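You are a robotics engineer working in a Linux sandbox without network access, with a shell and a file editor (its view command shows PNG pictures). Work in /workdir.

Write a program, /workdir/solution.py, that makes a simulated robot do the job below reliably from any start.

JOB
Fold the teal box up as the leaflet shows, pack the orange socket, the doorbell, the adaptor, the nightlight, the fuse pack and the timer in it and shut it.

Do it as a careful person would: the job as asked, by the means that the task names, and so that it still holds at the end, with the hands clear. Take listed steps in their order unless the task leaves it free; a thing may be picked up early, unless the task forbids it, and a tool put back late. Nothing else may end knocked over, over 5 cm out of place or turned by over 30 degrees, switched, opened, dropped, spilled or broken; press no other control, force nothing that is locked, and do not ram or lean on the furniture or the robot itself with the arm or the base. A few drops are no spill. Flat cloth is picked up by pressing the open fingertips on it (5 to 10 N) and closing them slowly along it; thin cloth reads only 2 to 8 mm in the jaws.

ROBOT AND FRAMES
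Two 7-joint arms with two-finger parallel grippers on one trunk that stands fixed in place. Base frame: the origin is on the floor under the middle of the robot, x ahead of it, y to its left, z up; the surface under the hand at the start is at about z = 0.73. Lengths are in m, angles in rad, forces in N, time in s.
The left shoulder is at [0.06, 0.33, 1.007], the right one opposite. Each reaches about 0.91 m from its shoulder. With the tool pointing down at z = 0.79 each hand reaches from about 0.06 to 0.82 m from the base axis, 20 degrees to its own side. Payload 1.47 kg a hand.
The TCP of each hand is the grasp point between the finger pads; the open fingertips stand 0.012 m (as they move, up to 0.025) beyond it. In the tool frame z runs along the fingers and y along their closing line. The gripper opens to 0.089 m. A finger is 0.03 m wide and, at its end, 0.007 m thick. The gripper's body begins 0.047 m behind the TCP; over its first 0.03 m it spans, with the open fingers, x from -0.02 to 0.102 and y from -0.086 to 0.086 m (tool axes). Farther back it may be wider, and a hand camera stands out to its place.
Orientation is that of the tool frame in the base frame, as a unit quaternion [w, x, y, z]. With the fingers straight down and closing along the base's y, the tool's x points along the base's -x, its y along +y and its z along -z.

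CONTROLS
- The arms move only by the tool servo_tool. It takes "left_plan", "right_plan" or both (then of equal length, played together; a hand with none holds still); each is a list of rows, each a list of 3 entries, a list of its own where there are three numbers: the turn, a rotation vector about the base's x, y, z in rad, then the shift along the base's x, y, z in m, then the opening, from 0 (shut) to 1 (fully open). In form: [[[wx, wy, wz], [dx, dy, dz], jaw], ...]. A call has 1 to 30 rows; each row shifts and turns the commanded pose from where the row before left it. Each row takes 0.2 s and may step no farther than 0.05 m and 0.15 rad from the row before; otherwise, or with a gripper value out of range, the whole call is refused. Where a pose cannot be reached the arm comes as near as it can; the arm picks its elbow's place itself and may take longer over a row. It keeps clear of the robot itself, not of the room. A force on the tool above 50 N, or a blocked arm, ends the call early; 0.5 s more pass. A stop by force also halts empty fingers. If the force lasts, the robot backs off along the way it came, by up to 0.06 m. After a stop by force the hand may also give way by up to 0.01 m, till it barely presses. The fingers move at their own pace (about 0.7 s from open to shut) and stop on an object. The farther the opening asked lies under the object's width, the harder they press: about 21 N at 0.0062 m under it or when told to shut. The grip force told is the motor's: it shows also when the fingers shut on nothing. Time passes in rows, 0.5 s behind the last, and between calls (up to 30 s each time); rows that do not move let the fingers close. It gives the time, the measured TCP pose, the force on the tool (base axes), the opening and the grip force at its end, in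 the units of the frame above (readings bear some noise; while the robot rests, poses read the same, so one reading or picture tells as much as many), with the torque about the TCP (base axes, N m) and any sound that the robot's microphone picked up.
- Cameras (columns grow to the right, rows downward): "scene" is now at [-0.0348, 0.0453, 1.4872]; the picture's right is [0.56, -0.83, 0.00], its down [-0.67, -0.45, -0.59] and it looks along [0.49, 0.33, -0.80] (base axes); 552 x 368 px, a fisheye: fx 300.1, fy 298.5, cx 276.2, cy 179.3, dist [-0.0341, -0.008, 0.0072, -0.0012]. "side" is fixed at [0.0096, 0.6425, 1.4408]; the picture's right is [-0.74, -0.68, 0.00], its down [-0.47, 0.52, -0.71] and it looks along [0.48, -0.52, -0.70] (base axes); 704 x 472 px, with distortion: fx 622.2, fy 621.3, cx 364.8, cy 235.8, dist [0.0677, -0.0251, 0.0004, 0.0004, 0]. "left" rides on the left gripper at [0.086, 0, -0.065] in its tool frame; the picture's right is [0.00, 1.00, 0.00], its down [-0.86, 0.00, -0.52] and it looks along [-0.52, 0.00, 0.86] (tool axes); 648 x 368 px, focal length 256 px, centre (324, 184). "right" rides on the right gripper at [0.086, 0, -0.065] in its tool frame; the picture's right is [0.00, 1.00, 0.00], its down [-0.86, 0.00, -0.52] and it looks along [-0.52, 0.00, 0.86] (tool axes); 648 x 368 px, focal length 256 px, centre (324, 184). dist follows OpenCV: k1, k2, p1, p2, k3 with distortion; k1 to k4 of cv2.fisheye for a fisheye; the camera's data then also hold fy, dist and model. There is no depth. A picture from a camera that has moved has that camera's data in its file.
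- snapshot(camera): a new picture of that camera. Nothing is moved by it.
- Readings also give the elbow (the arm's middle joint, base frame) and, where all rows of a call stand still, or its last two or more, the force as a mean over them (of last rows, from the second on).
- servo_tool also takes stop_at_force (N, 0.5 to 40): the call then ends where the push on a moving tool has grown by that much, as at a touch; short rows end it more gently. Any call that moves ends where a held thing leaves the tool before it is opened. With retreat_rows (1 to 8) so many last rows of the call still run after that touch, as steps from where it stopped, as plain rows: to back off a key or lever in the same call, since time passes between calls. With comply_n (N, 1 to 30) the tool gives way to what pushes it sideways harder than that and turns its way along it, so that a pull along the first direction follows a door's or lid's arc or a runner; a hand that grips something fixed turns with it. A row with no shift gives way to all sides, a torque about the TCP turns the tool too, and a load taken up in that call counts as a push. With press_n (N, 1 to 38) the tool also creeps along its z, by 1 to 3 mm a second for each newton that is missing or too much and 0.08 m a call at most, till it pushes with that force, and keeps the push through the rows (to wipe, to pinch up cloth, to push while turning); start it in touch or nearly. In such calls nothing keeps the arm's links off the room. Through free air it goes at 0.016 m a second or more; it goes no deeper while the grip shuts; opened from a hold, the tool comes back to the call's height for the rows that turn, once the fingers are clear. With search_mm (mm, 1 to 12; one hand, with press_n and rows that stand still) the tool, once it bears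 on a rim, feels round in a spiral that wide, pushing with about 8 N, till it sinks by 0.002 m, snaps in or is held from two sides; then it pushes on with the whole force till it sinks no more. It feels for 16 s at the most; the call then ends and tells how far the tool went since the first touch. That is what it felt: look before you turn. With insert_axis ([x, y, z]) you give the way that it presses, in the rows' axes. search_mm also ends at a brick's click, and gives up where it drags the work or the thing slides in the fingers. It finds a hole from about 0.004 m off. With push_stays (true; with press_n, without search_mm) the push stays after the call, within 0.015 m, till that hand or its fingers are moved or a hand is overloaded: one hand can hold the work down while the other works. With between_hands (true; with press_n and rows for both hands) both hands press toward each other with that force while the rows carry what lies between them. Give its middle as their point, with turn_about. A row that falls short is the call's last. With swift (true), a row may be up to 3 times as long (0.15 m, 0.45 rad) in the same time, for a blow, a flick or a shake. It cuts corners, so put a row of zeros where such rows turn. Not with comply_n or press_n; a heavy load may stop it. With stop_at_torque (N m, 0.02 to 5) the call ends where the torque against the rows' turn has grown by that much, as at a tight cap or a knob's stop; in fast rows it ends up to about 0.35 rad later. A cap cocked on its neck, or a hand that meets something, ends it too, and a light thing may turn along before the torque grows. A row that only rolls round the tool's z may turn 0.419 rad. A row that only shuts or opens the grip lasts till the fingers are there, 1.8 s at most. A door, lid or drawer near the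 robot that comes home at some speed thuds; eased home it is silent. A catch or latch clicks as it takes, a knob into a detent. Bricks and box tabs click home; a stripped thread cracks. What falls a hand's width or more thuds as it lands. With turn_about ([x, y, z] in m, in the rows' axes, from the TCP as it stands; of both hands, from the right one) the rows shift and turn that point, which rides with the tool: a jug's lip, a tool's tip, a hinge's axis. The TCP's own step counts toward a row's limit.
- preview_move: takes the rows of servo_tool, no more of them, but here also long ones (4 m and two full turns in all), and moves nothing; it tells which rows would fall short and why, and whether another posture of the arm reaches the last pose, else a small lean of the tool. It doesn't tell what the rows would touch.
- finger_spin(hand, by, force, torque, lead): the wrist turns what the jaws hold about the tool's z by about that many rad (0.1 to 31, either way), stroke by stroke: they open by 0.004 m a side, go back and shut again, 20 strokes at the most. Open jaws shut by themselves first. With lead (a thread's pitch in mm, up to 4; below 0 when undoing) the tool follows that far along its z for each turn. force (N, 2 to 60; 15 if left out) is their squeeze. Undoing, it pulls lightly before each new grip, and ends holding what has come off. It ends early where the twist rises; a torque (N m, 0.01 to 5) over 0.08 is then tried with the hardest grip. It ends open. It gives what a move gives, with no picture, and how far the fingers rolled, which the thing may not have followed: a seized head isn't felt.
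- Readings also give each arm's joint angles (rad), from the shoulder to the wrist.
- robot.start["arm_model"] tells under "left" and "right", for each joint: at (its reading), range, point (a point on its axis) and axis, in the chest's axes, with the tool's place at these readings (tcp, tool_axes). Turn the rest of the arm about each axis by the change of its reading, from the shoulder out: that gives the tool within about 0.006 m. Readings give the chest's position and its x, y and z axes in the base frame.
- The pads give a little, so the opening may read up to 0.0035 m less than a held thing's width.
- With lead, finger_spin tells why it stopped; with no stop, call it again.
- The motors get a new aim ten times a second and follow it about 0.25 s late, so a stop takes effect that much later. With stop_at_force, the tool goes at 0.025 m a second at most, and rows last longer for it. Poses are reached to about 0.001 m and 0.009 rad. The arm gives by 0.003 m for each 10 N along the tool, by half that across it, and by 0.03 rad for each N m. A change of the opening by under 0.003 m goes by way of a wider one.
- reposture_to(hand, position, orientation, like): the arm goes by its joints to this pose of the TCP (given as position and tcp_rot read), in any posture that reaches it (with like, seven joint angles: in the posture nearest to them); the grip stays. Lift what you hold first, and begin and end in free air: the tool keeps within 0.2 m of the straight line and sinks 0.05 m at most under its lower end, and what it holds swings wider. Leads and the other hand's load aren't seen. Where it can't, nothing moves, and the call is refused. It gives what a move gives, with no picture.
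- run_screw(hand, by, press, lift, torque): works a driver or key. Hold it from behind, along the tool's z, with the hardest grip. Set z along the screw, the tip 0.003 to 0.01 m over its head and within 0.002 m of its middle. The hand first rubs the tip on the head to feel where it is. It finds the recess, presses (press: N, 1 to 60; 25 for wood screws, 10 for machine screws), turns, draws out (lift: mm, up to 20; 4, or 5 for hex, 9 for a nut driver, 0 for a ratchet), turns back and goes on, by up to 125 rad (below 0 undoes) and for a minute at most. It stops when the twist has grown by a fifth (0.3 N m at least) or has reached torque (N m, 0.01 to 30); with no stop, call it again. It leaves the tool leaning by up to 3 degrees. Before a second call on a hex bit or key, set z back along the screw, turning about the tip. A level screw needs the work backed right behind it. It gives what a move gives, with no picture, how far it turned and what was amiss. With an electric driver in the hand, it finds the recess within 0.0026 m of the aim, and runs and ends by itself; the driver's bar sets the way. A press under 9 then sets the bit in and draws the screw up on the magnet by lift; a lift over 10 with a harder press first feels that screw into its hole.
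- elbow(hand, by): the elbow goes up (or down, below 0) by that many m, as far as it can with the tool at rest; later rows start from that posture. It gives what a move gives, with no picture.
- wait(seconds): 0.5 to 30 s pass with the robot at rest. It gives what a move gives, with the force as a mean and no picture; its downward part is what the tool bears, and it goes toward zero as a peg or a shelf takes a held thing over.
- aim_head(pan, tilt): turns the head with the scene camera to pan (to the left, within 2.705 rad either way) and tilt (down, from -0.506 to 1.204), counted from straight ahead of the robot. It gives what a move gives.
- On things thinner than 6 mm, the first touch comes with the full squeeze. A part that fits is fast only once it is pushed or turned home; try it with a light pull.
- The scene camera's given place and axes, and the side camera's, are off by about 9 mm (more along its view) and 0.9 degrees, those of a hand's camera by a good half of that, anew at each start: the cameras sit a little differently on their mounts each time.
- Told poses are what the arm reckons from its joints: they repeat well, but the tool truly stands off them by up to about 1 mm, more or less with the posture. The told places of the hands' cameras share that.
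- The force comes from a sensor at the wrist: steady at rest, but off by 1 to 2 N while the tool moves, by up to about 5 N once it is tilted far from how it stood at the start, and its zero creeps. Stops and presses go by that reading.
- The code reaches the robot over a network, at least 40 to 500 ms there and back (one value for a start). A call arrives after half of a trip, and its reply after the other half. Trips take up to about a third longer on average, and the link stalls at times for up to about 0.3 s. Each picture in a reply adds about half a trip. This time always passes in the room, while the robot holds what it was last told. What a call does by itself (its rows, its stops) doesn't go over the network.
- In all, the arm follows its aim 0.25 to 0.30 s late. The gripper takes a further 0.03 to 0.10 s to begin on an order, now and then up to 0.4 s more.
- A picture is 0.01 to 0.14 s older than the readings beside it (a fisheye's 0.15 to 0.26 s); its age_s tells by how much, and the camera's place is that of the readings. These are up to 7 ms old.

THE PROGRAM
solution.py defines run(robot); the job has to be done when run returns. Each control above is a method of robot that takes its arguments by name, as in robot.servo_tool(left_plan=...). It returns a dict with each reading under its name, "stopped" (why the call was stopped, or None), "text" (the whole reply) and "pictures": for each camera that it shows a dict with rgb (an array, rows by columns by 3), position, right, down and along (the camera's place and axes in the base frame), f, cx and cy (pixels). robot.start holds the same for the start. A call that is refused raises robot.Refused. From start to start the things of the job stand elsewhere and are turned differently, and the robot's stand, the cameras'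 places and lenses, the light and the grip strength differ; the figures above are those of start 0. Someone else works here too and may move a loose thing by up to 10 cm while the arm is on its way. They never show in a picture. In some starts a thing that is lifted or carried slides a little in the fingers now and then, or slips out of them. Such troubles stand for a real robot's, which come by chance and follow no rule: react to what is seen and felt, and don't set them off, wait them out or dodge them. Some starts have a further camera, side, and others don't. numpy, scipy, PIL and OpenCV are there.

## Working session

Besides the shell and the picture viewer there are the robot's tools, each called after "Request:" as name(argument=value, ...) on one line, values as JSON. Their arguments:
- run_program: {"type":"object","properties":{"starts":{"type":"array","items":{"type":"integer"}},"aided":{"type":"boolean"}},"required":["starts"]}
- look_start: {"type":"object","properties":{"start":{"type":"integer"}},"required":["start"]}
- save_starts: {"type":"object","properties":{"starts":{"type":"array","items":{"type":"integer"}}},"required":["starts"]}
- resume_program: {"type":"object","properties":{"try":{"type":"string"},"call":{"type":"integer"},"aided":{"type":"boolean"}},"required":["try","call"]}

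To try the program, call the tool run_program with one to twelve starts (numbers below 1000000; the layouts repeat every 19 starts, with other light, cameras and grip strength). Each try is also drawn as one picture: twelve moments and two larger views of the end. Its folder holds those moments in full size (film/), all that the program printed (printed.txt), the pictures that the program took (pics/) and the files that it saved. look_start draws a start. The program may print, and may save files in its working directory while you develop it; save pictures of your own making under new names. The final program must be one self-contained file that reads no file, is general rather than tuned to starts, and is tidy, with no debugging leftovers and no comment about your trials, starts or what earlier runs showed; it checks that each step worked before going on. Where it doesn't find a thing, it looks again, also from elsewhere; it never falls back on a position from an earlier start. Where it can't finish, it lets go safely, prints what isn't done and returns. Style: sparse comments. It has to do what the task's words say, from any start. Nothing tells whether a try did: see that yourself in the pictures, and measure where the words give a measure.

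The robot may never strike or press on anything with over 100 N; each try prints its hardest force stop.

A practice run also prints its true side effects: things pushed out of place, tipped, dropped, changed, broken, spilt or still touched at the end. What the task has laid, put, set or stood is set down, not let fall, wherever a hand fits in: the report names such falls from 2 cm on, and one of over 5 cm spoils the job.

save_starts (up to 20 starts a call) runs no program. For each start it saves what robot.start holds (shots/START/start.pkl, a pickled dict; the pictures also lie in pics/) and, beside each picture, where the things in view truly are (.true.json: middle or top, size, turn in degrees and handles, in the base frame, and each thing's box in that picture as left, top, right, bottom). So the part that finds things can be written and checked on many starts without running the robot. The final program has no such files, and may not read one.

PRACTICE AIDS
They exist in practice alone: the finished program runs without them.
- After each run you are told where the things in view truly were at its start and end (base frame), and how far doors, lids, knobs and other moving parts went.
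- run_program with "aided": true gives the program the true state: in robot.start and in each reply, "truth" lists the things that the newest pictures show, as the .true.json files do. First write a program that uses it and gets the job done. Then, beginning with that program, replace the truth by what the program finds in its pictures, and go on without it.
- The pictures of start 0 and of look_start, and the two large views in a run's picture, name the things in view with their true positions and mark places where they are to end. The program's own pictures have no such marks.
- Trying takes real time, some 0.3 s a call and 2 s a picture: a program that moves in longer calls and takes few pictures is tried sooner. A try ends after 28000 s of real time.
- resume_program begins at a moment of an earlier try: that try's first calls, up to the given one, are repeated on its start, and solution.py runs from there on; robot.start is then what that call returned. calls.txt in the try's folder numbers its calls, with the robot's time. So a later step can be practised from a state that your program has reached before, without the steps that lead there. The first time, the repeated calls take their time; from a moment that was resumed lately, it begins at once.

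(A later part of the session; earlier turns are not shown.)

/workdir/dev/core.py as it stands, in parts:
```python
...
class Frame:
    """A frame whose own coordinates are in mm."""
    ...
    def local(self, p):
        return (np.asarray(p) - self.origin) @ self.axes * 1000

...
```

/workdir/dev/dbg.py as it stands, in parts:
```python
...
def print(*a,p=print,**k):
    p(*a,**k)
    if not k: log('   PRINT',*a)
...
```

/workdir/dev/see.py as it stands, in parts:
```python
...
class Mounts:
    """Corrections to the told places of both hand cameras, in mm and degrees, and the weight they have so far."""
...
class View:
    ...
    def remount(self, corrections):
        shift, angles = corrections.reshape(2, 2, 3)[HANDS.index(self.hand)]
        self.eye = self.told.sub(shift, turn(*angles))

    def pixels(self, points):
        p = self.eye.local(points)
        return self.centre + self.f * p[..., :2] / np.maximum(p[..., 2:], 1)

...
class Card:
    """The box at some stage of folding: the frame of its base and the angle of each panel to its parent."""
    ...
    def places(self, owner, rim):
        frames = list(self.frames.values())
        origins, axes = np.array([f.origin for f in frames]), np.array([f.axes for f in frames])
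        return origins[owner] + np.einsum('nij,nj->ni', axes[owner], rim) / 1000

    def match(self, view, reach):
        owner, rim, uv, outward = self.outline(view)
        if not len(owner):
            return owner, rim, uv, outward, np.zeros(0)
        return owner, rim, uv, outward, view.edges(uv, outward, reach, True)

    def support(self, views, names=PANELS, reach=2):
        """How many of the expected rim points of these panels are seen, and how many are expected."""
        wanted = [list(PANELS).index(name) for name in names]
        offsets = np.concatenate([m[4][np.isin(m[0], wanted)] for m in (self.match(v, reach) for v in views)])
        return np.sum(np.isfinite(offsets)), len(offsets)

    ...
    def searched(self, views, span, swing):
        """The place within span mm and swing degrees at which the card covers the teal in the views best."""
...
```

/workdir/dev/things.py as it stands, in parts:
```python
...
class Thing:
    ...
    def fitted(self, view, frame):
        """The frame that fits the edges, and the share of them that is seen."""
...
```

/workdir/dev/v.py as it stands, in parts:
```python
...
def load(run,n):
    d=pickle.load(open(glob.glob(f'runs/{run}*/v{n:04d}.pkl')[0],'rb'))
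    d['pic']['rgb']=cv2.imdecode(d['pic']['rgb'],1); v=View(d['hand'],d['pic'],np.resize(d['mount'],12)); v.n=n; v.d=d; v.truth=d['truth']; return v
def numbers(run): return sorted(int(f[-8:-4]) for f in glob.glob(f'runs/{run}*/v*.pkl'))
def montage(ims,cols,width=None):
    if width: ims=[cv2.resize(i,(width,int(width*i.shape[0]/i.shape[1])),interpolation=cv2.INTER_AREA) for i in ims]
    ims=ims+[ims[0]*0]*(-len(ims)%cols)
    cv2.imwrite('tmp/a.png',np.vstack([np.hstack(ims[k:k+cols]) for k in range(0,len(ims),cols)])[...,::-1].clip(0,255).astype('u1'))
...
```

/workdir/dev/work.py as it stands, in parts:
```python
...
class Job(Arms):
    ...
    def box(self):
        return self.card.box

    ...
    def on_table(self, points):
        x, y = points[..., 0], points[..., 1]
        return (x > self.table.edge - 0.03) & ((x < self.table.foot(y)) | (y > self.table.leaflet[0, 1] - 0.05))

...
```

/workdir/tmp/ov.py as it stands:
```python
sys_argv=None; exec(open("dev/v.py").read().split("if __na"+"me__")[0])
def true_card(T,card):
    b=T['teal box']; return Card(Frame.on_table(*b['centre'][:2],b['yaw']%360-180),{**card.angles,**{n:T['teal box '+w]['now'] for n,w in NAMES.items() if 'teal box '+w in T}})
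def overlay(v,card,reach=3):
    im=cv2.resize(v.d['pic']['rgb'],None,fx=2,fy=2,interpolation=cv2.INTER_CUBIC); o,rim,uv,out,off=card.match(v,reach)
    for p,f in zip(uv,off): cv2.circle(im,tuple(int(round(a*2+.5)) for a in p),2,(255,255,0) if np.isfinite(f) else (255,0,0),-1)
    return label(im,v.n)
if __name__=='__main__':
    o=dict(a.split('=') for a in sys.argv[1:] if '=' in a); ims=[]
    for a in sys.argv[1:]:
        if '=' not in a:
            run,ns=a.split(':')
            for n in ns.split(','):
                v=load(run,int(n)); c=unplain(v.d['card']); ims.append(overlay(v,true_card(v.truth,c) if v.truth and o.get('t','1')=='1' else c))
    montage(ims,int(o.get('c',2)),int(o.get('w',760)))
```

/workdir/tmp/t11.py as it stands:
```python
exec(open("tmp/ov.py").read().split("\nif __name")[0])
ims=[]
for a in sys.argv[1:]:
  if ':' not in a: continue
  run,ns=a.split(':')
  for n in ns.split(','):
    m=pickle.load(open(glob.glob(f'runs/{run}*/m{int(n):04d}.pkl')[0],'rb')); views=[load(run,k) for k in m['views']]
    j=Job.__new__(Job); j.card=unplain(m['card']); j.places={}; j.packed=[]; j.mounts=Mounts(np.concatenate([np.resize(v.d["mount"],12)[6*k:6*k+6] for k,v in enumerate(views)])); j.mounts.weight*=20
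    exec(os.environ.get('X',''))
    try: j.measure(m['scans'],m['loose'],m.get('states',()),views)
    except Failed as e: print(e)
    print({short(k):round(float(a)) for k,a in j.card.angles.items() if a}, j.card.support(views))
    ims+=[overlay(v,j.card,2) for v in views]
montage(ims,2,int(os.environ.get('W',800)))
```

View /workdir/tmp/a.png

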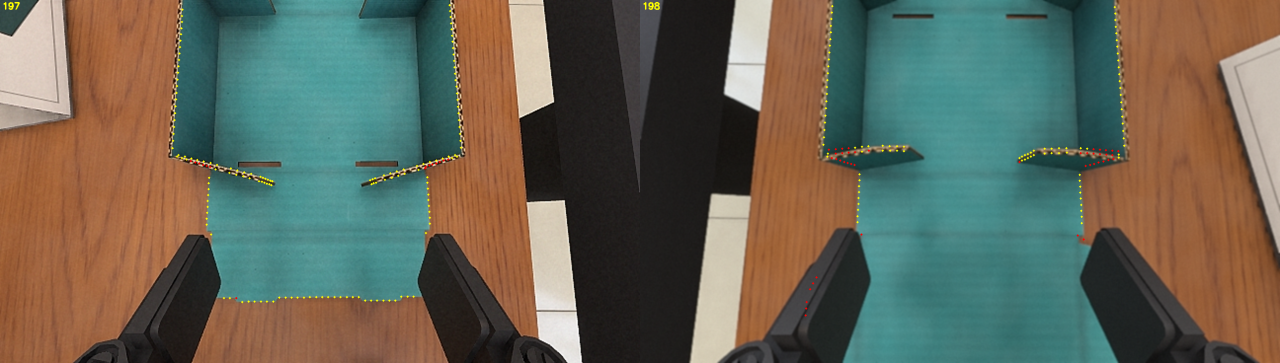

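```bash
cd /workdir && W=170 dev/lg 064_start128 'fit |table' | head -30; cat tmp/t42.py
```

```text
## runs/064_start128
== 0 look over the table call 0 t 0
   table 0.25 [-194.3  652. ] [646.1  30.  730. ] [-2.1  8.4  0.1  1.1  0.7  0.  -6.6  5.1  8.6 -0.2  0.   0. ] [ 445.7 -164.6  730. ] -13.271210574261747
   fit 131 [428.9   4. ] -0.1 sup((245), 343) 0s  err [-0.1  4. ] -0.1 
   fit 151 [427.5   3.1] -0.1 sup((233), 263) 1s  err [0.5 4.1] -0.1 ls=17/17 rs=24/24
   fit 160 [426.7   3.2] 0.1 sup((162), 187) 2s  err [-0.3  4.2] 0.1 ls=79/79 rs=82/82
   fit 169 [425.9   3.1] 0.1 sup((182), 217) 1s  err [-0.1  4.1] 0.1 lfe=75/76
   fit 178 [425.2   3.3] 0.2 sup((210), 250) 1s  err [0.2 3.3] 0.2 rfe=75/74
   fit 188 [426.4   2.9] 0.7 sup((234), 284) 1s  err [0.5 3.9] -0.3 lbe=91/96
   fit 198 [427.3   3.8] 0.8 sup((241), 307) 2s  err [0.3 3.8] -0.2 lbe=91/96 rbe=93/98
   fit 227 [426.1  25.4] 3.7 sup((321), 428) 2s  err [ 0.1 -0.6] -0.3 fw=37/50 wt=60/55 iw=50/46 rfe=75/80
   fit 255 [421.7  24.8] 2.8 sup((322), 421) 2s  err [-0.3 -0.2] -0.2 fw=32/28 wt=60/51 iw=50/43
   fit 285 [417.9  22.7] 1.8 sup((314), 413) 2s  err [-0.1 -0.3] -0.2 fw=29/25 wt=60/50 iw=50/42
   fit 316 [414.3  22.4] 1.0 sup((310), 409) 2s  err [0.3 0.4] -0.0 fw=29/25 wt=60/49 iw=50/42
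exec(open("tmp/ov.py").read().split("\nif __name")[0])
import re
for run in sys.argv[1:]:
  for f in sorted(glob.glob(f'runs/{run}/m*.pkl')):
    m=pickle.load(open(f,'rb'))
    if not m['scans']: continue
    views=[load(run,k) for k in m['views']]
    j=Job.__new__(Job); j.card=unplain(m['card']); j.places={}; j.packed=[]; j.mounts=Mounts(views[0].d['mount']); j.mounts.weight*=20
    j.measure(m['scans'],m['loose'],m.get('states',()),views); c=j.card
    old=[l for l in open(f'runs/{run}/log.txt') if l.startswith(f'   fit {int(f[-8:-4])} ')][0]
    o={k:float(a) for k,a in re.findall(r'(\w+)=(-?\d+)/',old)}
    d={short(k):round(float(c.angles[k])-o[short(k)]) for k in m['scans']}
    if max(map(abs,d.values()))>2 or c.share_seen(views)<.8: print(run,f[-8:-4],d,round(c.share_seen(views),2),old[old.index('err'):].strip())
```

```bash
cd /workdir && for d in runs/06[0-4]_start* runs/05[0-9]_start*; do [ -f $d/log.txt ] || continue; l=$(awk '/^== 9 /{exit} /^   fit /{l=$0} END{print l}' $d/log.txt | sed 's/.*sup/sup/' | cut -c1-60); t=$(grep -m1 '^   table' $d/log.txt | sed 's/.*730\. *\] \[\(.*\)\] \[.*/\1/' | cut -c1-80); [ -n "$l" ] && [ -n "$t" ] && echo "$(basename $d) $l | $t"; done | grep err | awk '{print}' | cut -c1-150
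```

```text
062_start100 sup((265), 294) 1s  err [-0.4  1.6] -0.0 rbe=94/95 |  1.  -1.2 -1.6 -0.1 -0.7  0.6 -0.5  1.3  2.5 -0.3  0.3  0.4
062_start101 sup((263), 284) 2s  err [-0.9  1.3] 0.2 rbe=95/96 |  6.   3.1 -4.6 -0.4  0.  -0.7 -2.1  7.4  1.2  0.4  0.4 -0.2
062_start102 sup((269), 305) 1s  err [-0.8 -0. ] -0.1 rbe=95/96 | -6.7  1.  -2.8 -0.1 -0.2 -0.3 -3.6 -3.2 -2.6  0.5  0.4 -0.6
062_start103 sup((264), 289) 1s  err [ 1.1 -0.3] -0.3 rbe=95/95 |  2.1  3.7 -7.   0.4  0.4 -0.1  2.9 -1.  -7.   0.6 -0.5  0.5
062_start104 sup((267), 307) 1s  err [0.1 0.8] 0.3 rbe=96/96 |  0.3 -1.4 -1.1  0.4  0.3 -0.3 -2.2  0.3 -3.5  0.1 -0.3 -0.1
062_start105 sup((264), 306) 1s  err [0.5 0.5] -0.1 rbe=96/95 |  3.8  0.7 -5.7 -0.5  0.4  0.3 -2.   3.8 -1.6  0.  -0.3  0.1
062_start94 sup((265), 294) 1s  err [-0.1  1.5] -0.0 rbe=95/96 | -2.8  0.9 -7.5  0.2  0.2 -0.7 -7.1  1.2 -4.3 -0.5  0.2  0.2
062_start95 sup((243), 286) 2s  err [ 0.2 -0.6] 0.4 rbe=98/98 | -0.   1.5 -0.6 -0.1 -0.4  0.6 -4.7  3.6  5.8 -0.4  0.1 -0.2
062_start96 sup((274), 291) 1s  err [-0.7  0.3] 0.2 rbe=96/97 |  3.9  0.5 -6.1  0.6  0.3  0.1  3.4  0.2  5.5 -0.3 -0.  -0.5
062_start97 sup((256), 301) 1s  err [0.8 2.7] 0.1 rbe=94/97 | -4.7  9.1 -4.6  0.2  0.2  0.2 -0.   0.7 -6.8  0.4 -0.   0.1
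062_start98 sup((270), 311) 1s  err [ 1.2 -0.2] -0.1 rbe=97/96 |  4.5  0.3 -6.4  0.1 -0.   0.7 -2.6 -2.  -5.6 -0.5  0.1  0. 
062_start99 sup((274), 315) 1s  err [-0.5  1. ] -0.2 rbe=97/98 | -5.1 -0.7 -1.2  0.2  0.5 -0.5 -1.7  1.9 -1.5 -0.1 -0.1 -0.3
063_start106 sup((262), 314) 1s  err [ 1.  -0.1] 0.0 rbe=98/97 |   1.9   0.8 -10.9  -0.1  -0.1   0.1  -0.9   0.7  -7.1   0.2  -0.2  -0. 
063_start107 sup((255), 290) 1s  err [-1.4  0.9] 0.6 rbe=96/97 | -1.1 -0.7 -7.1 -0.2 -0.  -0.1 -0.2  3.   1.  -0.4 -0.   0.1
063_start108 sup((258), 297) 1s  err [-0.1  0.4] 0.1 rbe=97/98 |  -3.1   3.1  -3.6  -0.2  -0.2   0.7   4.8   0.1 -10.5  -0.3  -0.2   0.5
063_start109 sup((258), 286) 1s  err [-1.3  0.3] -0.1 rbe=97/97 |  2.2 -3.7 -4.4  0.7 -0.2 -0.   0.4  4.   1.7 -0.2 -0.   0.3
063_start110 sup((259), 294) 1s  err [ 0.4 -0.2] 0.0 rbe=97/96 |  2.3  3.4 -0.4 -0.4 -0.4  0.2  6.3  3.5 -6.9 -0.  -0.7  0.6
063_start111 sup((274), 299) 1s  err [0.6 1.1] -0.5 rbe=96/97 |  4.7  0.4  5.5 -0.2 -0.1  0.7  5.2 -4.8  9.8  0.5 -0.   0.1
063_start112 sup((259), 293) 1s  err [0.6 0.5] 0.3 rbe=97/98 |  4.8  5.4  1.8 -0.   0.1 -0.  -1.7  8.4 -6.1 -0.1 -0.2  0.1
063_start113 sup((264), 312) 1s  err [-0.5  0.7] 0.4 rbe=96/96 | -1.5  2.7 -2.6  0.3 -0.2 -0.5 -0.6 -2.2 -4.9  0.5 -0.5 -0.8
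063_start114 sup((268), 297) 1s  err [0.3 1.3] 0.4 rbe=100/100 | -5.   7.4  3.8  0.3  0.5 -0.5  4.1 -1.9 -8.6  0.2  0.5 -0.2
063_start115 sup((263), 291) 1s  err [1.1 1.3] 0.2 rbe=97/97 |  5.   3.6 -2.   0.1  0.1 -0.2  6.6  3.3 -4.1 -0.  -0.6  0.5
063_start116 sup((263), 291) 1s  err [-0.5 -0.4] -0.2 rbe=97/96 | -6.6 -1.2 -0.  -0.  -0.2 -0.4 -2.  -0.2 -1.1 -0.3 -0.2  0.3
063_start117 sup((262), 302) 1s  err [-0.2  2.5] -0.3 rbe=95/98 | -6.5  2.7  7.6 -0.   0.2 -0.1  0.4 -1.6  0.5  0.4 -0.5  0. 
064_start118 sup((265), 297) 1s  err [-0.7 -0.2] 0.1 rbe=97/97 | -1.9  4.1  0.  -0.   0.2 -0.8 -4.1  2.6 -2.1 -0.1  0.3 -0.7
064_start119 sup((261), 309) 2s  err [-0.3  0.8] 0.4 rbe=92/93 |   0.3   1.5  -4.6   0.4  -0.1   0.1   3.7  -5.1 -11.3   0.3  -0.   -0.1
064_start120 sup((259), 286) 1s  err [1.1 0.3] 0.1 rbe=96/96 |  5.6  6.1 -8.9  0.3 -0.4  0.4  2.7  0.8  7.4  0.4 -0.4  0.1
064_start121 sup((260), 287) 1s  err [0.4 0.8] -0.4 rbe=96/97 |  -0.7  -1.7 -10.5  -0.5   0.1  -0.    0.1   4.3   1.1  -0.1  -0.2   0.3
064_start122 sup((261), 288) 1s  err [ 1.3 -0.4] -0.3 rbe=97/97 |  1.2  1.3  0.5 -0.1  0.1  0.7  1.4 -2.5  5.5 -0.   0.1  0.4
064_start123 sup((260), 298) 1s  err [1.  0.2] -0.5 rbe=96/96 |  3.2  7.2  8.3 -0.   0.5  0.9 -0.5 -0.6 -8.2 -0.2  0.4  0.4
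064_start124 sup((270), 306) 1s  err [0.4 0.7] -0.1 rbe=97/98 |  0.5  0.4 -0.9  0.4 -0.1 -0.1 -3.4 -0.6 -8.4 -0.1 -0.3  0.2
064_start125 sup((267), 312) 1s  err [0.7 0.1] 0.5 rbe=96/97 | -6.4 -3.9  2.3  0.1  0.4 -0.  -3.2  2.3 -3.1 -0.1  0.5  0.3
064_start126 sup((266), 304) 1s  err [ 0.3 -1.3] 0.4 rbe=95/95 | -2.   1.3  0.8  0.2  0.2  0.1 -5.  -0.4 10.2  0.1 -0.2 -0.2
064_start127 sup((259), 286) 1s  err [ 1.  -0.1] 0.1 rbe=99/99 | -1.4  3.6 -6.2 -0.1 -0.3  0.2 -1.  -3.7  3.7 -0.4 -0.5  0.1
064_start128 sup((241), 307) 2s  err [0.3 3.8] -0.2 lbe=91/96 rbe=93/98 | -2.1  8.4  0.1  1.1  0.7  0.  -6.6  5.1  8.6 -0.2  0.   0. 
064_start129 sup((266), 293) 1s  err [-0.2 -0.6] 0.6 rbe=99/99 | -2.4  2.9 -4.4 -0.5  0.2 -0.2 -2.3  0.8 13.9 -0.1  0.1 -0.4
050_start57 sup((516), 567) 1s  err [1.  0.3] -0.7 llw=55/55 rlw=55/55 |    table 0.205 [ 45.7 569. ] [575.6 145.  730. ] {'left': array([0.4, 1.4, 2.
050_start58 sup((506), 560) 1s  err [1.4 0.3] -0.1 llw=57/55 rlw=56/56 |    table 0.205 [-68.7 629.6] [624.5  75.  730. ] {'left': array([-0.3,  6.3, 
050_start59 sup((520), 584) 1s  err [ 0.3 -1.3] -0.3 llw=56/55 rlw=55/55 |    table 0.345 [-71.  790.6] [792. -20. 730.] {'left': array([ 1.4,  0.7, -
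050_start60 sup((475), 537) 1s  err [0.4 0. ] 0.1 llw=55/55 rlw=54/54 |    table 0.25 [-144.1  721.3] [708.3  90.  730. ] {'left': array([-5.9, -6.4, 
050_start64 sup((484), 547) 1s  err [ 0.8 -0.2] 0.4 llw=56/55 rlw=55/55 |    table 0.25 [ 72.5 690.9] [702.8 165.  730. ] {'left': array([ 4. ,  0.6, 
050_start66 sup((468), 526) 1s  err [ 1.  -0.8] -0.1 llw=56/55 rlw=55/55 |    table 0.25 [261.8 658.3] [723.8 250.  730. ] {'left': array([-3.6,  1.9,
050_start68 sup((478), 532) 1s  err [ 0.3 -0.4] -0.4 llw=56/56 rlw=52/52 |    table 0.3 [ 66.  777.3] [783.9 100.  730. ] {'left': array([-2.2, -0.2, 
050_start69 sup((484), 534) 1s  err [ 0.5 -0.1] 0.1 llw=56/55 rlw=54/54 |    table 0.3 [-41.3 803.3] [791.5 285.  730. ] {'left': array([ 0.8,  4.5, 1
050_start70 sup((497), 553) 1s  err [-0.8  0.1] -0.5 llw=54/55 rlw=55/55 |    table 0.245 [-228.5  604. ] [618.9 -65.  730. ] {'left': array([  4. ,  
050_start72 sup((508), 583) 1s  err [-0.9  0.1] 0.6 llw=55/55 rlw=56/56 |    table 0.2 [-165.6  602.2] [578.2 145.  730. ] {'left': array([ 2.2,  2.4,
050_start73 sup((487), 539) 1s  err [-0.8 -0.6] 0.3 llw=55/55 rlw=55/55 |    table 0.2 [-164.3  619.7] [600. 120. 730.] {'left': array([ 0.8, -5.5,  6
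050_start75 sup((509), 560) 1s  err [ 0.3 -0.3] -0.6 llw=56/55 rlw=57/57 |    table 0.3 [-210.5  790.1] [754.3 170.  730. ] {'left': array([-1. ,  0.4
055_start58 sup((252), 274) 2s  err [1.6 0.7] 0.0 rbe=95/95 |    table 0.205 [-69.8 629.5] [624.3  75.  730. ] {'left': array([-0.3,  6.2, -5.
055_start68 sup((271), 308) 2s  err [0.1 0.2] -0.0 rbe=93/96 |    table 0.3 [ 62.8 776.9] [783.1 100.  730. ] {'left': array([-2.3, -0.1, 12.9,
056_start58 sup((258), 278) 2s  err [1.1 0.3] 0.1 rbe=95/96 |    table 0.205 [-68.7 629.7] [624.5  75.  730. ] {'left': array([-0.3,  6.3, -5.
056_start60 sup((274), 312) 2s  err [0.5 1.1] -0.0 rbe=96/96 |    table 0.25 [-143.1  721.4] [709.2  85.  730. ] {'left': array([-5.7, -6.5, -3
056_start68 sup((267), 300) 2s  err [-0.3  0.6] -0.3 rbe=93/96 |    table 0.3 [ 66.8 777.4] [784.1 100.  730. ] {'left': array([-2.1, -0.2, 13. ,
056_start73 sup((273), 293) 2s  err [-0.8 -0.7] 0.1 rbe=98/96 |    table 0.2 [-162.4  619.9] [600.4 120.  730. ] {'left': array([ 0.3, -5.4,  6.
058_start76 sup((251), 281) 1s  err [-0.6  0.2] -0.3 rbe=98/97 |    table 0.2 [ 40.8 566.8] [572.7 145.  730. ] {'left': array([ 0.5,  1.8, -4.3,
058_start78 sup((277), 302) 1s  err [-0.   0.5] 0.1 rbe=95/97 |    table 0.345 [-71.6 790.6] [792.4 -25.  730. ] {'left': array([ 2.1, -0.4,  2.
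058_start80 sup((256), 299) 1s  err [-0.5  1. ] -0.0 rbe=94/97 |    table 0.345 [-146.8  791.7] [772.6 130.  730. ] {'left': array([-1.7,  0.7,  
058_start81 sup((265), 309) 1s  err [-0.3  1. ] -0.1 rbe=96/96 |    table 0.3 [229.1 805.7] [828.6 100.  730. ] {'left': array([-0.8,  0.4,  3.2,
058_start83 sup((270), 319) 1s  err [-0.6 -0.2] 0.0 rbe=99/97 |    table 0.25 [ 68.9 689.3] [700.3 160.  730. ] {'left': array([ 3.7,  3.4, -1.6
058_start84 sup((263), 303) 1s  err [0.4 0.2] -0.3 rbe=97/97 |    table 0.3 [-119.3  660.2] [647.1 110.  730. ] {'left': array([-1.2,  0.9, -2.
058_start85 sup((263), 294) 1s  err [0.7 0.8] -0.2 rbe=96/96 |    table 0.25 [261.6 658.7] [725.4 255.  730. ] {'left': array([ 1.9,  0.8,  8.4
058_start86 sup((267), 295) 1s  err [ 0.3 -0.2] 0.2 rbe=98/97 |    table 0.3 [ 36.7 782.7] [789.3 180.  730. ] {'left': array([ 4.6,  4.1, -4.1,
058_start89 sup((239), 312) 1s  err [ 0.8 -1.4] -0.0 rbe=99/99 |    table 0.25 [-219.3  607.6] [620.7 -60.  730. ] {'left': array([ 0.3, -1.9, -5
058_start91 sup((256), 285) 1s  err [0.  1.3] 0.3 rbe=96/99 |    table 0.2 [-165.1  603.1] [579.1 145.  730. ] {'left': array([-1.3,  3.5,  7.
058_start93 sup((238), 302) 1s  err [0.1 2.3] -0.2 lbe=92/96 rbe=93/97 |    table 0.205 [-167.5  664.5] [651.1  80.  730. ] {'left': array([-3.9,  5.9
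```

```bash
cd /workdir && W=640 python3 tmp/t11.py 064_start128:131 && cat tmp/ov.py
```

```text
{} (np.int64(253), 343)
sys_argv=None; exec(open("dev/v.py").read().split("if __na"+"me__")[0])
def true_card(T,card):
    b=T['teal box']; return Card(Frame.on_table(*b['centre'][:2],b['yaw']%360-180),{**card.angles,**{n:T['teal box '+w]['now'] for n,w in NAMES.items() if 'teal box '+w in T}})
def overlay(v,card,reach=3):
    im=cv2.resize(v.d['pic']['rgb'],None,fx=2,fy=2,interpolation=cv2.INTER_CUBIC); o,rim,uv,out,off=card.match(v,reach)
    for p,f in zip(uv,off): cv2.circle(im,tuple(int(round(a*2+.5)) for a in p),2,(255,255,0) if np.isfinite(f) else (255,0,0),-1)
    return label(im,v.n)
if __name__=='__main__':
    o=dict(a.split('=') for a in sys.argv[1:] if '=' in a); ims=[]
    for a in sys.argv[1:]:
        if '=' not in a:
            run,ns=a.split(':')
            for n in ns.split(','):
                v=load(run,int(n)); c=unplain(v.d['card']); ims.append(overlay(v,true_card(v.truth,c) if v.truth and o.get('t','1')=='1' else c))
    montage(ims,int(o.get('c',2)),int(o.get('w',760)))
```

```bash
cd /workdir && cat dev/v.py && ls runs/064_start128/v00[0-3]* | tr '\n' ' '
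```

```text
import sys,pickle,json,glob,os
os.chdir('/workdir')
STATE=''
exec(''.join(open(f'dev/{n}.py').read() for n in 'core see things table work items fold main dbg'.split()))
def load(run,n):
    d=pickle.load(open(glob.glob(f'runs/{run}*/v{n:04d}.pkl')[0],'rb'))
    d['pic']['rgb']=cv2.imdecode(d['pic']['rgb'],1); v=View(d['hand'],d['pic'],np.resize(d['mount'],12)); v.n=n; v.d=d; v.truth=d['truth']; return v
def numbers(run): return sorted(int(f[-8:-4]) for f in glob.glob(f'runs/{run}*/v*.pkl'))
def montage(ims,cols,width=None):
    if width: ims=[cv2.resize(i,(width,int(width*i.shape[0]/i.shape[1])),interpolation=cv2.INTER_AREA) for i in ims]
    ims=ims+[ims[0]*0]*(-len(ims)%cols)
    cv2.imwrite('tmp/a.png',np.vstack([np.hstack(ims[k:k+cols]) for k in range(0,len(ims),cols)])[...,::-1].clip(0,255).astype('u1'))
def label(im,t): 
    im=np.ascontiguousarray(im); cv2.putText(im,str(t),(4,18),0,.6,(255,255,0),2); return im
if __name__=='__main__':
    o=dict(a.split('=') for a in sys.argv[1:] if '=' in a); ims=[]
    for a in sys.argv[1:]:
        if '=' not in a:
            run,ns=a.split(':'); ims+=[label(load(run,int(n)).d['pic']['rgb'],n) for n in ns.split(',')]
    montage(ims,int(o.get('c',2)),int(o.get('w',648)))
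runs/064_start128/v0004.pkl runs/064_start128/v0005.pkl runs/064_start128/v0008.pkl runs/064_start128/v0009.pkl runs/064_start128/v0011.pkl runs/064_start128/v0012.pkl runs/064_start128/v0017.pkl runs/064_start128/v0018.pkl runs/064_start128/v0020.pkl runs/064_start128/v0022.pkl runs/064_start128/v0033.pkl runs/064_start128/v0035.pkl runs/064_start128/v0037.pkl 
```

View /workdir/tmp/a.png

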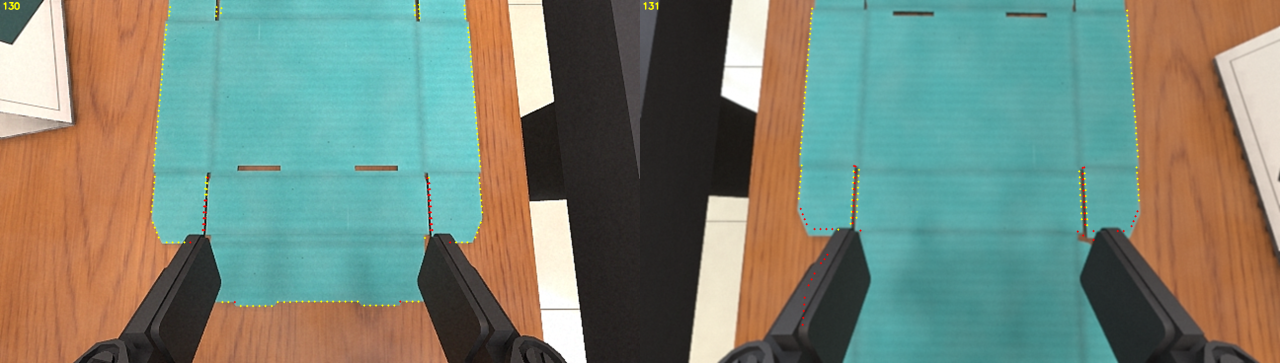

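```bash
cd /workdir && cat > tmp/t60.py <<'E'
exec(open("tmp/ov.py").read().split("\nif __name")[0])
run=sys.argv[1]; ns=numbers(run)[:8]
views=[load(run,k) for k in ns]
for v in views: v.remount(np.zeros(12))
T=views[-1].truth; b=T['teal box']; true=Frame.on_table(*b['centre'][:2],b['yaw']%360-180)
card = Card(Frame.on_table(0.45, -0.1, 0)).searched(views[:4], 170, 180).searched(views[:4], 24, 6)
m=Mounts(); card=card.fitted(views[:6],mounts=m,reaches=(14,8,4,2)); print(m.values,true.local(card.box.origin),card.support(views[:6]))
for v in views: v.remount(m.values)
m=Mounts(m.values); card=card.fitted(views,mounts=m,reaches=(4,3,2)); print(m.values,true.local(card.box.origin),card.support(views))
montage([overlay(v,card,2) for v in views[4:]],2,800)
m=Mounts(m.values)
for k in range(3):
    m=Mounts(m.values); card=card.fitted(views,mounts=m,reaches=(10,6,4,3,2)); print(m.values,true.local(card.box.origin),card.support(views))
E
python3 tmp/t60.py 064_start128
```

```text
[-0.4  6.3  2.   0.8  0.7 -0.1 -8.2  4.8  8.6 -0.2  0.2 -0.1] [ 0.  -0.6  0. ] (np.int64(1269), 1463)
[-2.1  8.4  0.1  1.1  0.7  0.  -6.6  5.1  8.6 -0.2  0.   0. ] [-0.1 -0.7  0. ] (np.int64(1516), 1837)
[-2.5  8.3  0.1  1.1  0.7  0.  -6.7  5.   8.6 -0.2  0.   0. ] [-0.1 -0.7  0. ] (np.int64(1524), 1837)
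[-2.6  8.2  0.   1.1  0.7  0.  -6.7  5.   8.6 -0.2  0.   0. ] [-0.1 -0.7  0. ] (np.int64(1527), 1837)
[-2.5  8.3  0.1  1.1  0.7  0.  -6.6  5.   8.6 -0.2  0.   0. ] [-0.1 -0.7  0. ] (np.int64(1531), 1837)
```

View /workdir/tmp/a.png

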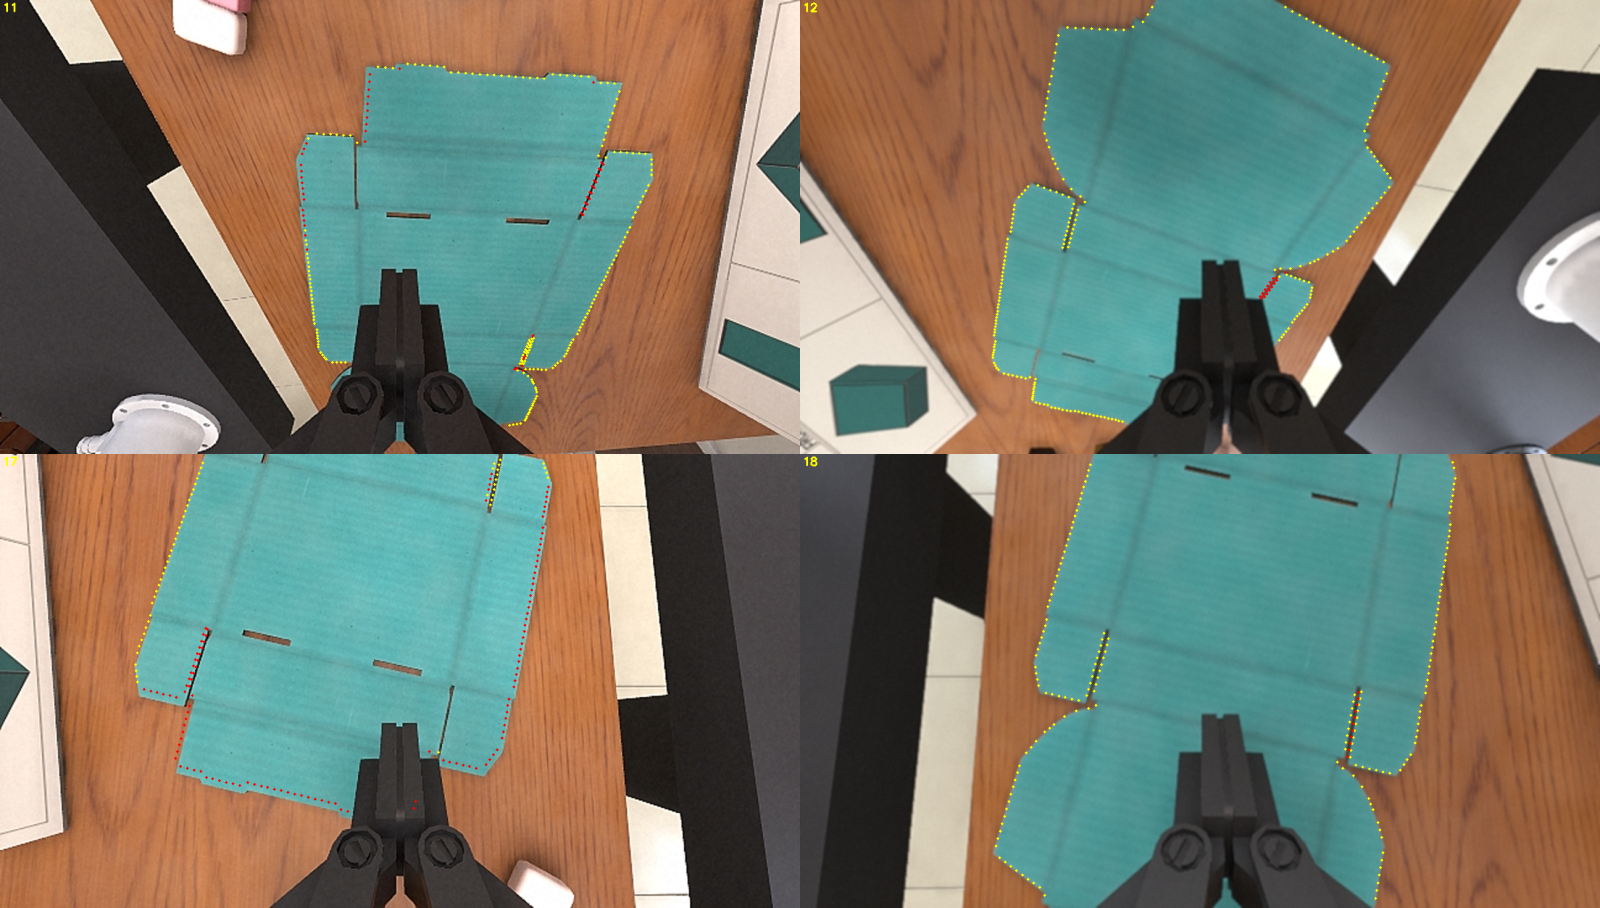

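```bash
cd /workdir && cat > tmp/t61.py <<'E'
exec(open("tmp/ov.py").read().split("\nif __name")[0])
run=sys.argv[1]; ns=numbers(run)[:8]
views=[load(run,k) for k in ns]
T=views[-1].truth; b=T['teal box']; true=Frame.on_table(*b['centre'][:2],b['yaw']%360-180)
card=Card(true); ims=[]
def calib(vs,x0):
    x=np.array(x0,float)
    for reach in (14,10,6,4,3,2):
        for v in vs: v.remount(np.tile(x,2))
        ms=[[p[np.isfinite(m[4])] for p in m] for m in (card.match(v,reach) for v in vs)]
        def err(y):
            for v in vs: v.remount(np.tile(y,2))
            off=np.concatenate([np.sum((v.pixels(card.places(o,r))-uv)*out,1)-of for v,(o,r,uv,out,of) in zip(vs,ms)])
            return np.append(off,y/np.array([6,6,10,.6,.6,.6]))
        x=least_squares(err,x,loss='soft_l1',f_scale=reach/4).x
    for v in vs: v.remount(np.tile(x,2))
    return x
for v in views:
    x=calib([v],np.zeros(6)); print(v.n,v.hand,x,card.support([v]), v.d['pic'].get('age_s'))
L=[v for v in views if v.hand=='left']
for vs in (L,L[1:],L[2:],L[:1]+L[2:]):
    x=calib(vs,np.zeros(6)); print([v.n for v in vs],x,[tuple(map(int,card.support([v]))) for v in vs])
x=calib(L[2:],np.zeros(6))
for v in L: v.remount(np.tile(x,2))
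montage([overlay(v,card,2) for v in L],2,800)
E
python3 tmp/t61.py 064_start128; head -12 runs/064_start128/log.txt | cut -c1-330
```

```text
4 left [-3.5  2.3  1.2  0.3  0.5  0.1] (np.int64(104), 124) 0.021
5 right [-7.2  5.1  8.6 -0.2  0.2 -0.2] (np.int64(285), 307) 0.042
8 left [ 2.   1.5  1.   0.3  0.5 -0. ] (np.int64(186), 187) 0.036
9 right [-7.7  6.   8.5 -0.   0.1 -0.2] (np.int64(282), 338) 0.047
11 left [0.5 3.1 1.9 0.2 0.5 0. ] (np.int64(236), 258) 0.043
12 right [-8.4  5.3  9.  -0.2  0.2 -0.2] (np.int64(231), 251) 0.024
17 left [-2.2  0.2  1.1  0.2  0.5 -0. ] (np.int64(157), 177) 0.053
18 right [-5.4  4.2  8.4 -0.1 -0.  -0.2] (np.int64(185), 196) 0.03
[4, 8, 11, 17] [-3.   5.4 -0.2  0.7  0.8 -0. ] [(102, 123), (188, 188), (190, 258), (112, 175)]
[8, 11, 17] [-3.3  3.   3.2  0.3  1.1 -0.1] [(187, 188), (230, 258), (101, 173)]
[11, 17] [-6.4  2.2  3.4  0.2  1.5  0.2] [(217, 258), (99, 173)]
[4, 11, 17] [-5.3  5.5 -0.1  0.6  1.   0.1] [(101, 123), (170, 258), (115, 176)]
== 0 look over the table call 0 t 0
[3 5] survey:801 |l [400.  220.3 269.7] e[ 0.   0.3 -0.3] F[-0.5  0.   0. ] g0.0 J[  48  -26  -26  134  -12   70 -142] |r [ 399.8 -170.3  270.1] e[-0.2 -0.3  0.1] F[0.1 0.1 0.4] g0.0 J[  50  -21  -21  131   -8   69 -147] || right hand out of reach, approached as far as the arm can: row 1
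[7 13] survey:802 |l [498.8 219.7 290.5] e[-1.2 -0.3  0.5] F[-0.2  0.3  0. ] g0.0 J[ 26  -5 -12 114  -1  71  15] |r [ 501.3 -170.2  290.9] e[ 1.3 -0.2  0.9] F[ 0.1 -0.1 -0.3] g0.0 J[ 30  -2 -10 110   0  72  20]
[10 21] survey:806 |l [411.3 -42.1 169.6] e[ 0.1 -0.1 -0.4] F[-0.1  0.  -0.1] g0.0 J[ 42  12   5 113  -1  55 127] |r [ 411.  -361.8  169.4] e[-0.2  0.2 -0.6] F[0.  0.4 0.3] g0.0 J[ 13 -18 -18 147  -7  51  81]
[16 32] survey:814 |l [-66.2 132.  133.1] e[-0.1  1.1 -1. ] F[ 0.2  0.7 -0.1] g0.0 J[  17    6   21  136   65   30 -108] |r [  -2.5 -142.1  133.2] e[ 0.2 -0.4 -0.9] F[-0.1  0.4 -0.2] g0.0 J[  39   -9  -54  146   37   56 -130] || right hand out of reach, approached as far as the arm can: row 1
   spot nightlight True [321.1  74.3] 63 err [-0.1  0.5] 2
   spot orange socket True [498.6 212.6] 101 err [1.7 1.3] -0
   spot doorbell True [392.7 173.5] 166 err [ 2. -1.] -0
   spot fuse pack True [463.5 102.9] 124 err [0.9 1.2] 0
   spot adaptor True [564.3 125.3] -170 err [-0.1  2.3] 0
   spot timer True [651.2 187.7] 127 err [ 2.2 -0.1] 0
   table 0.25 [-194.3  652. ] [646.1  30.  730. ] [-2.1  8.4  0.1  1.1  0.7  0.  -6.6  5.1  8.6 -0.2  0.   0. ] [ 445.7 -164.6  730. ] -13.271210574261747
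```

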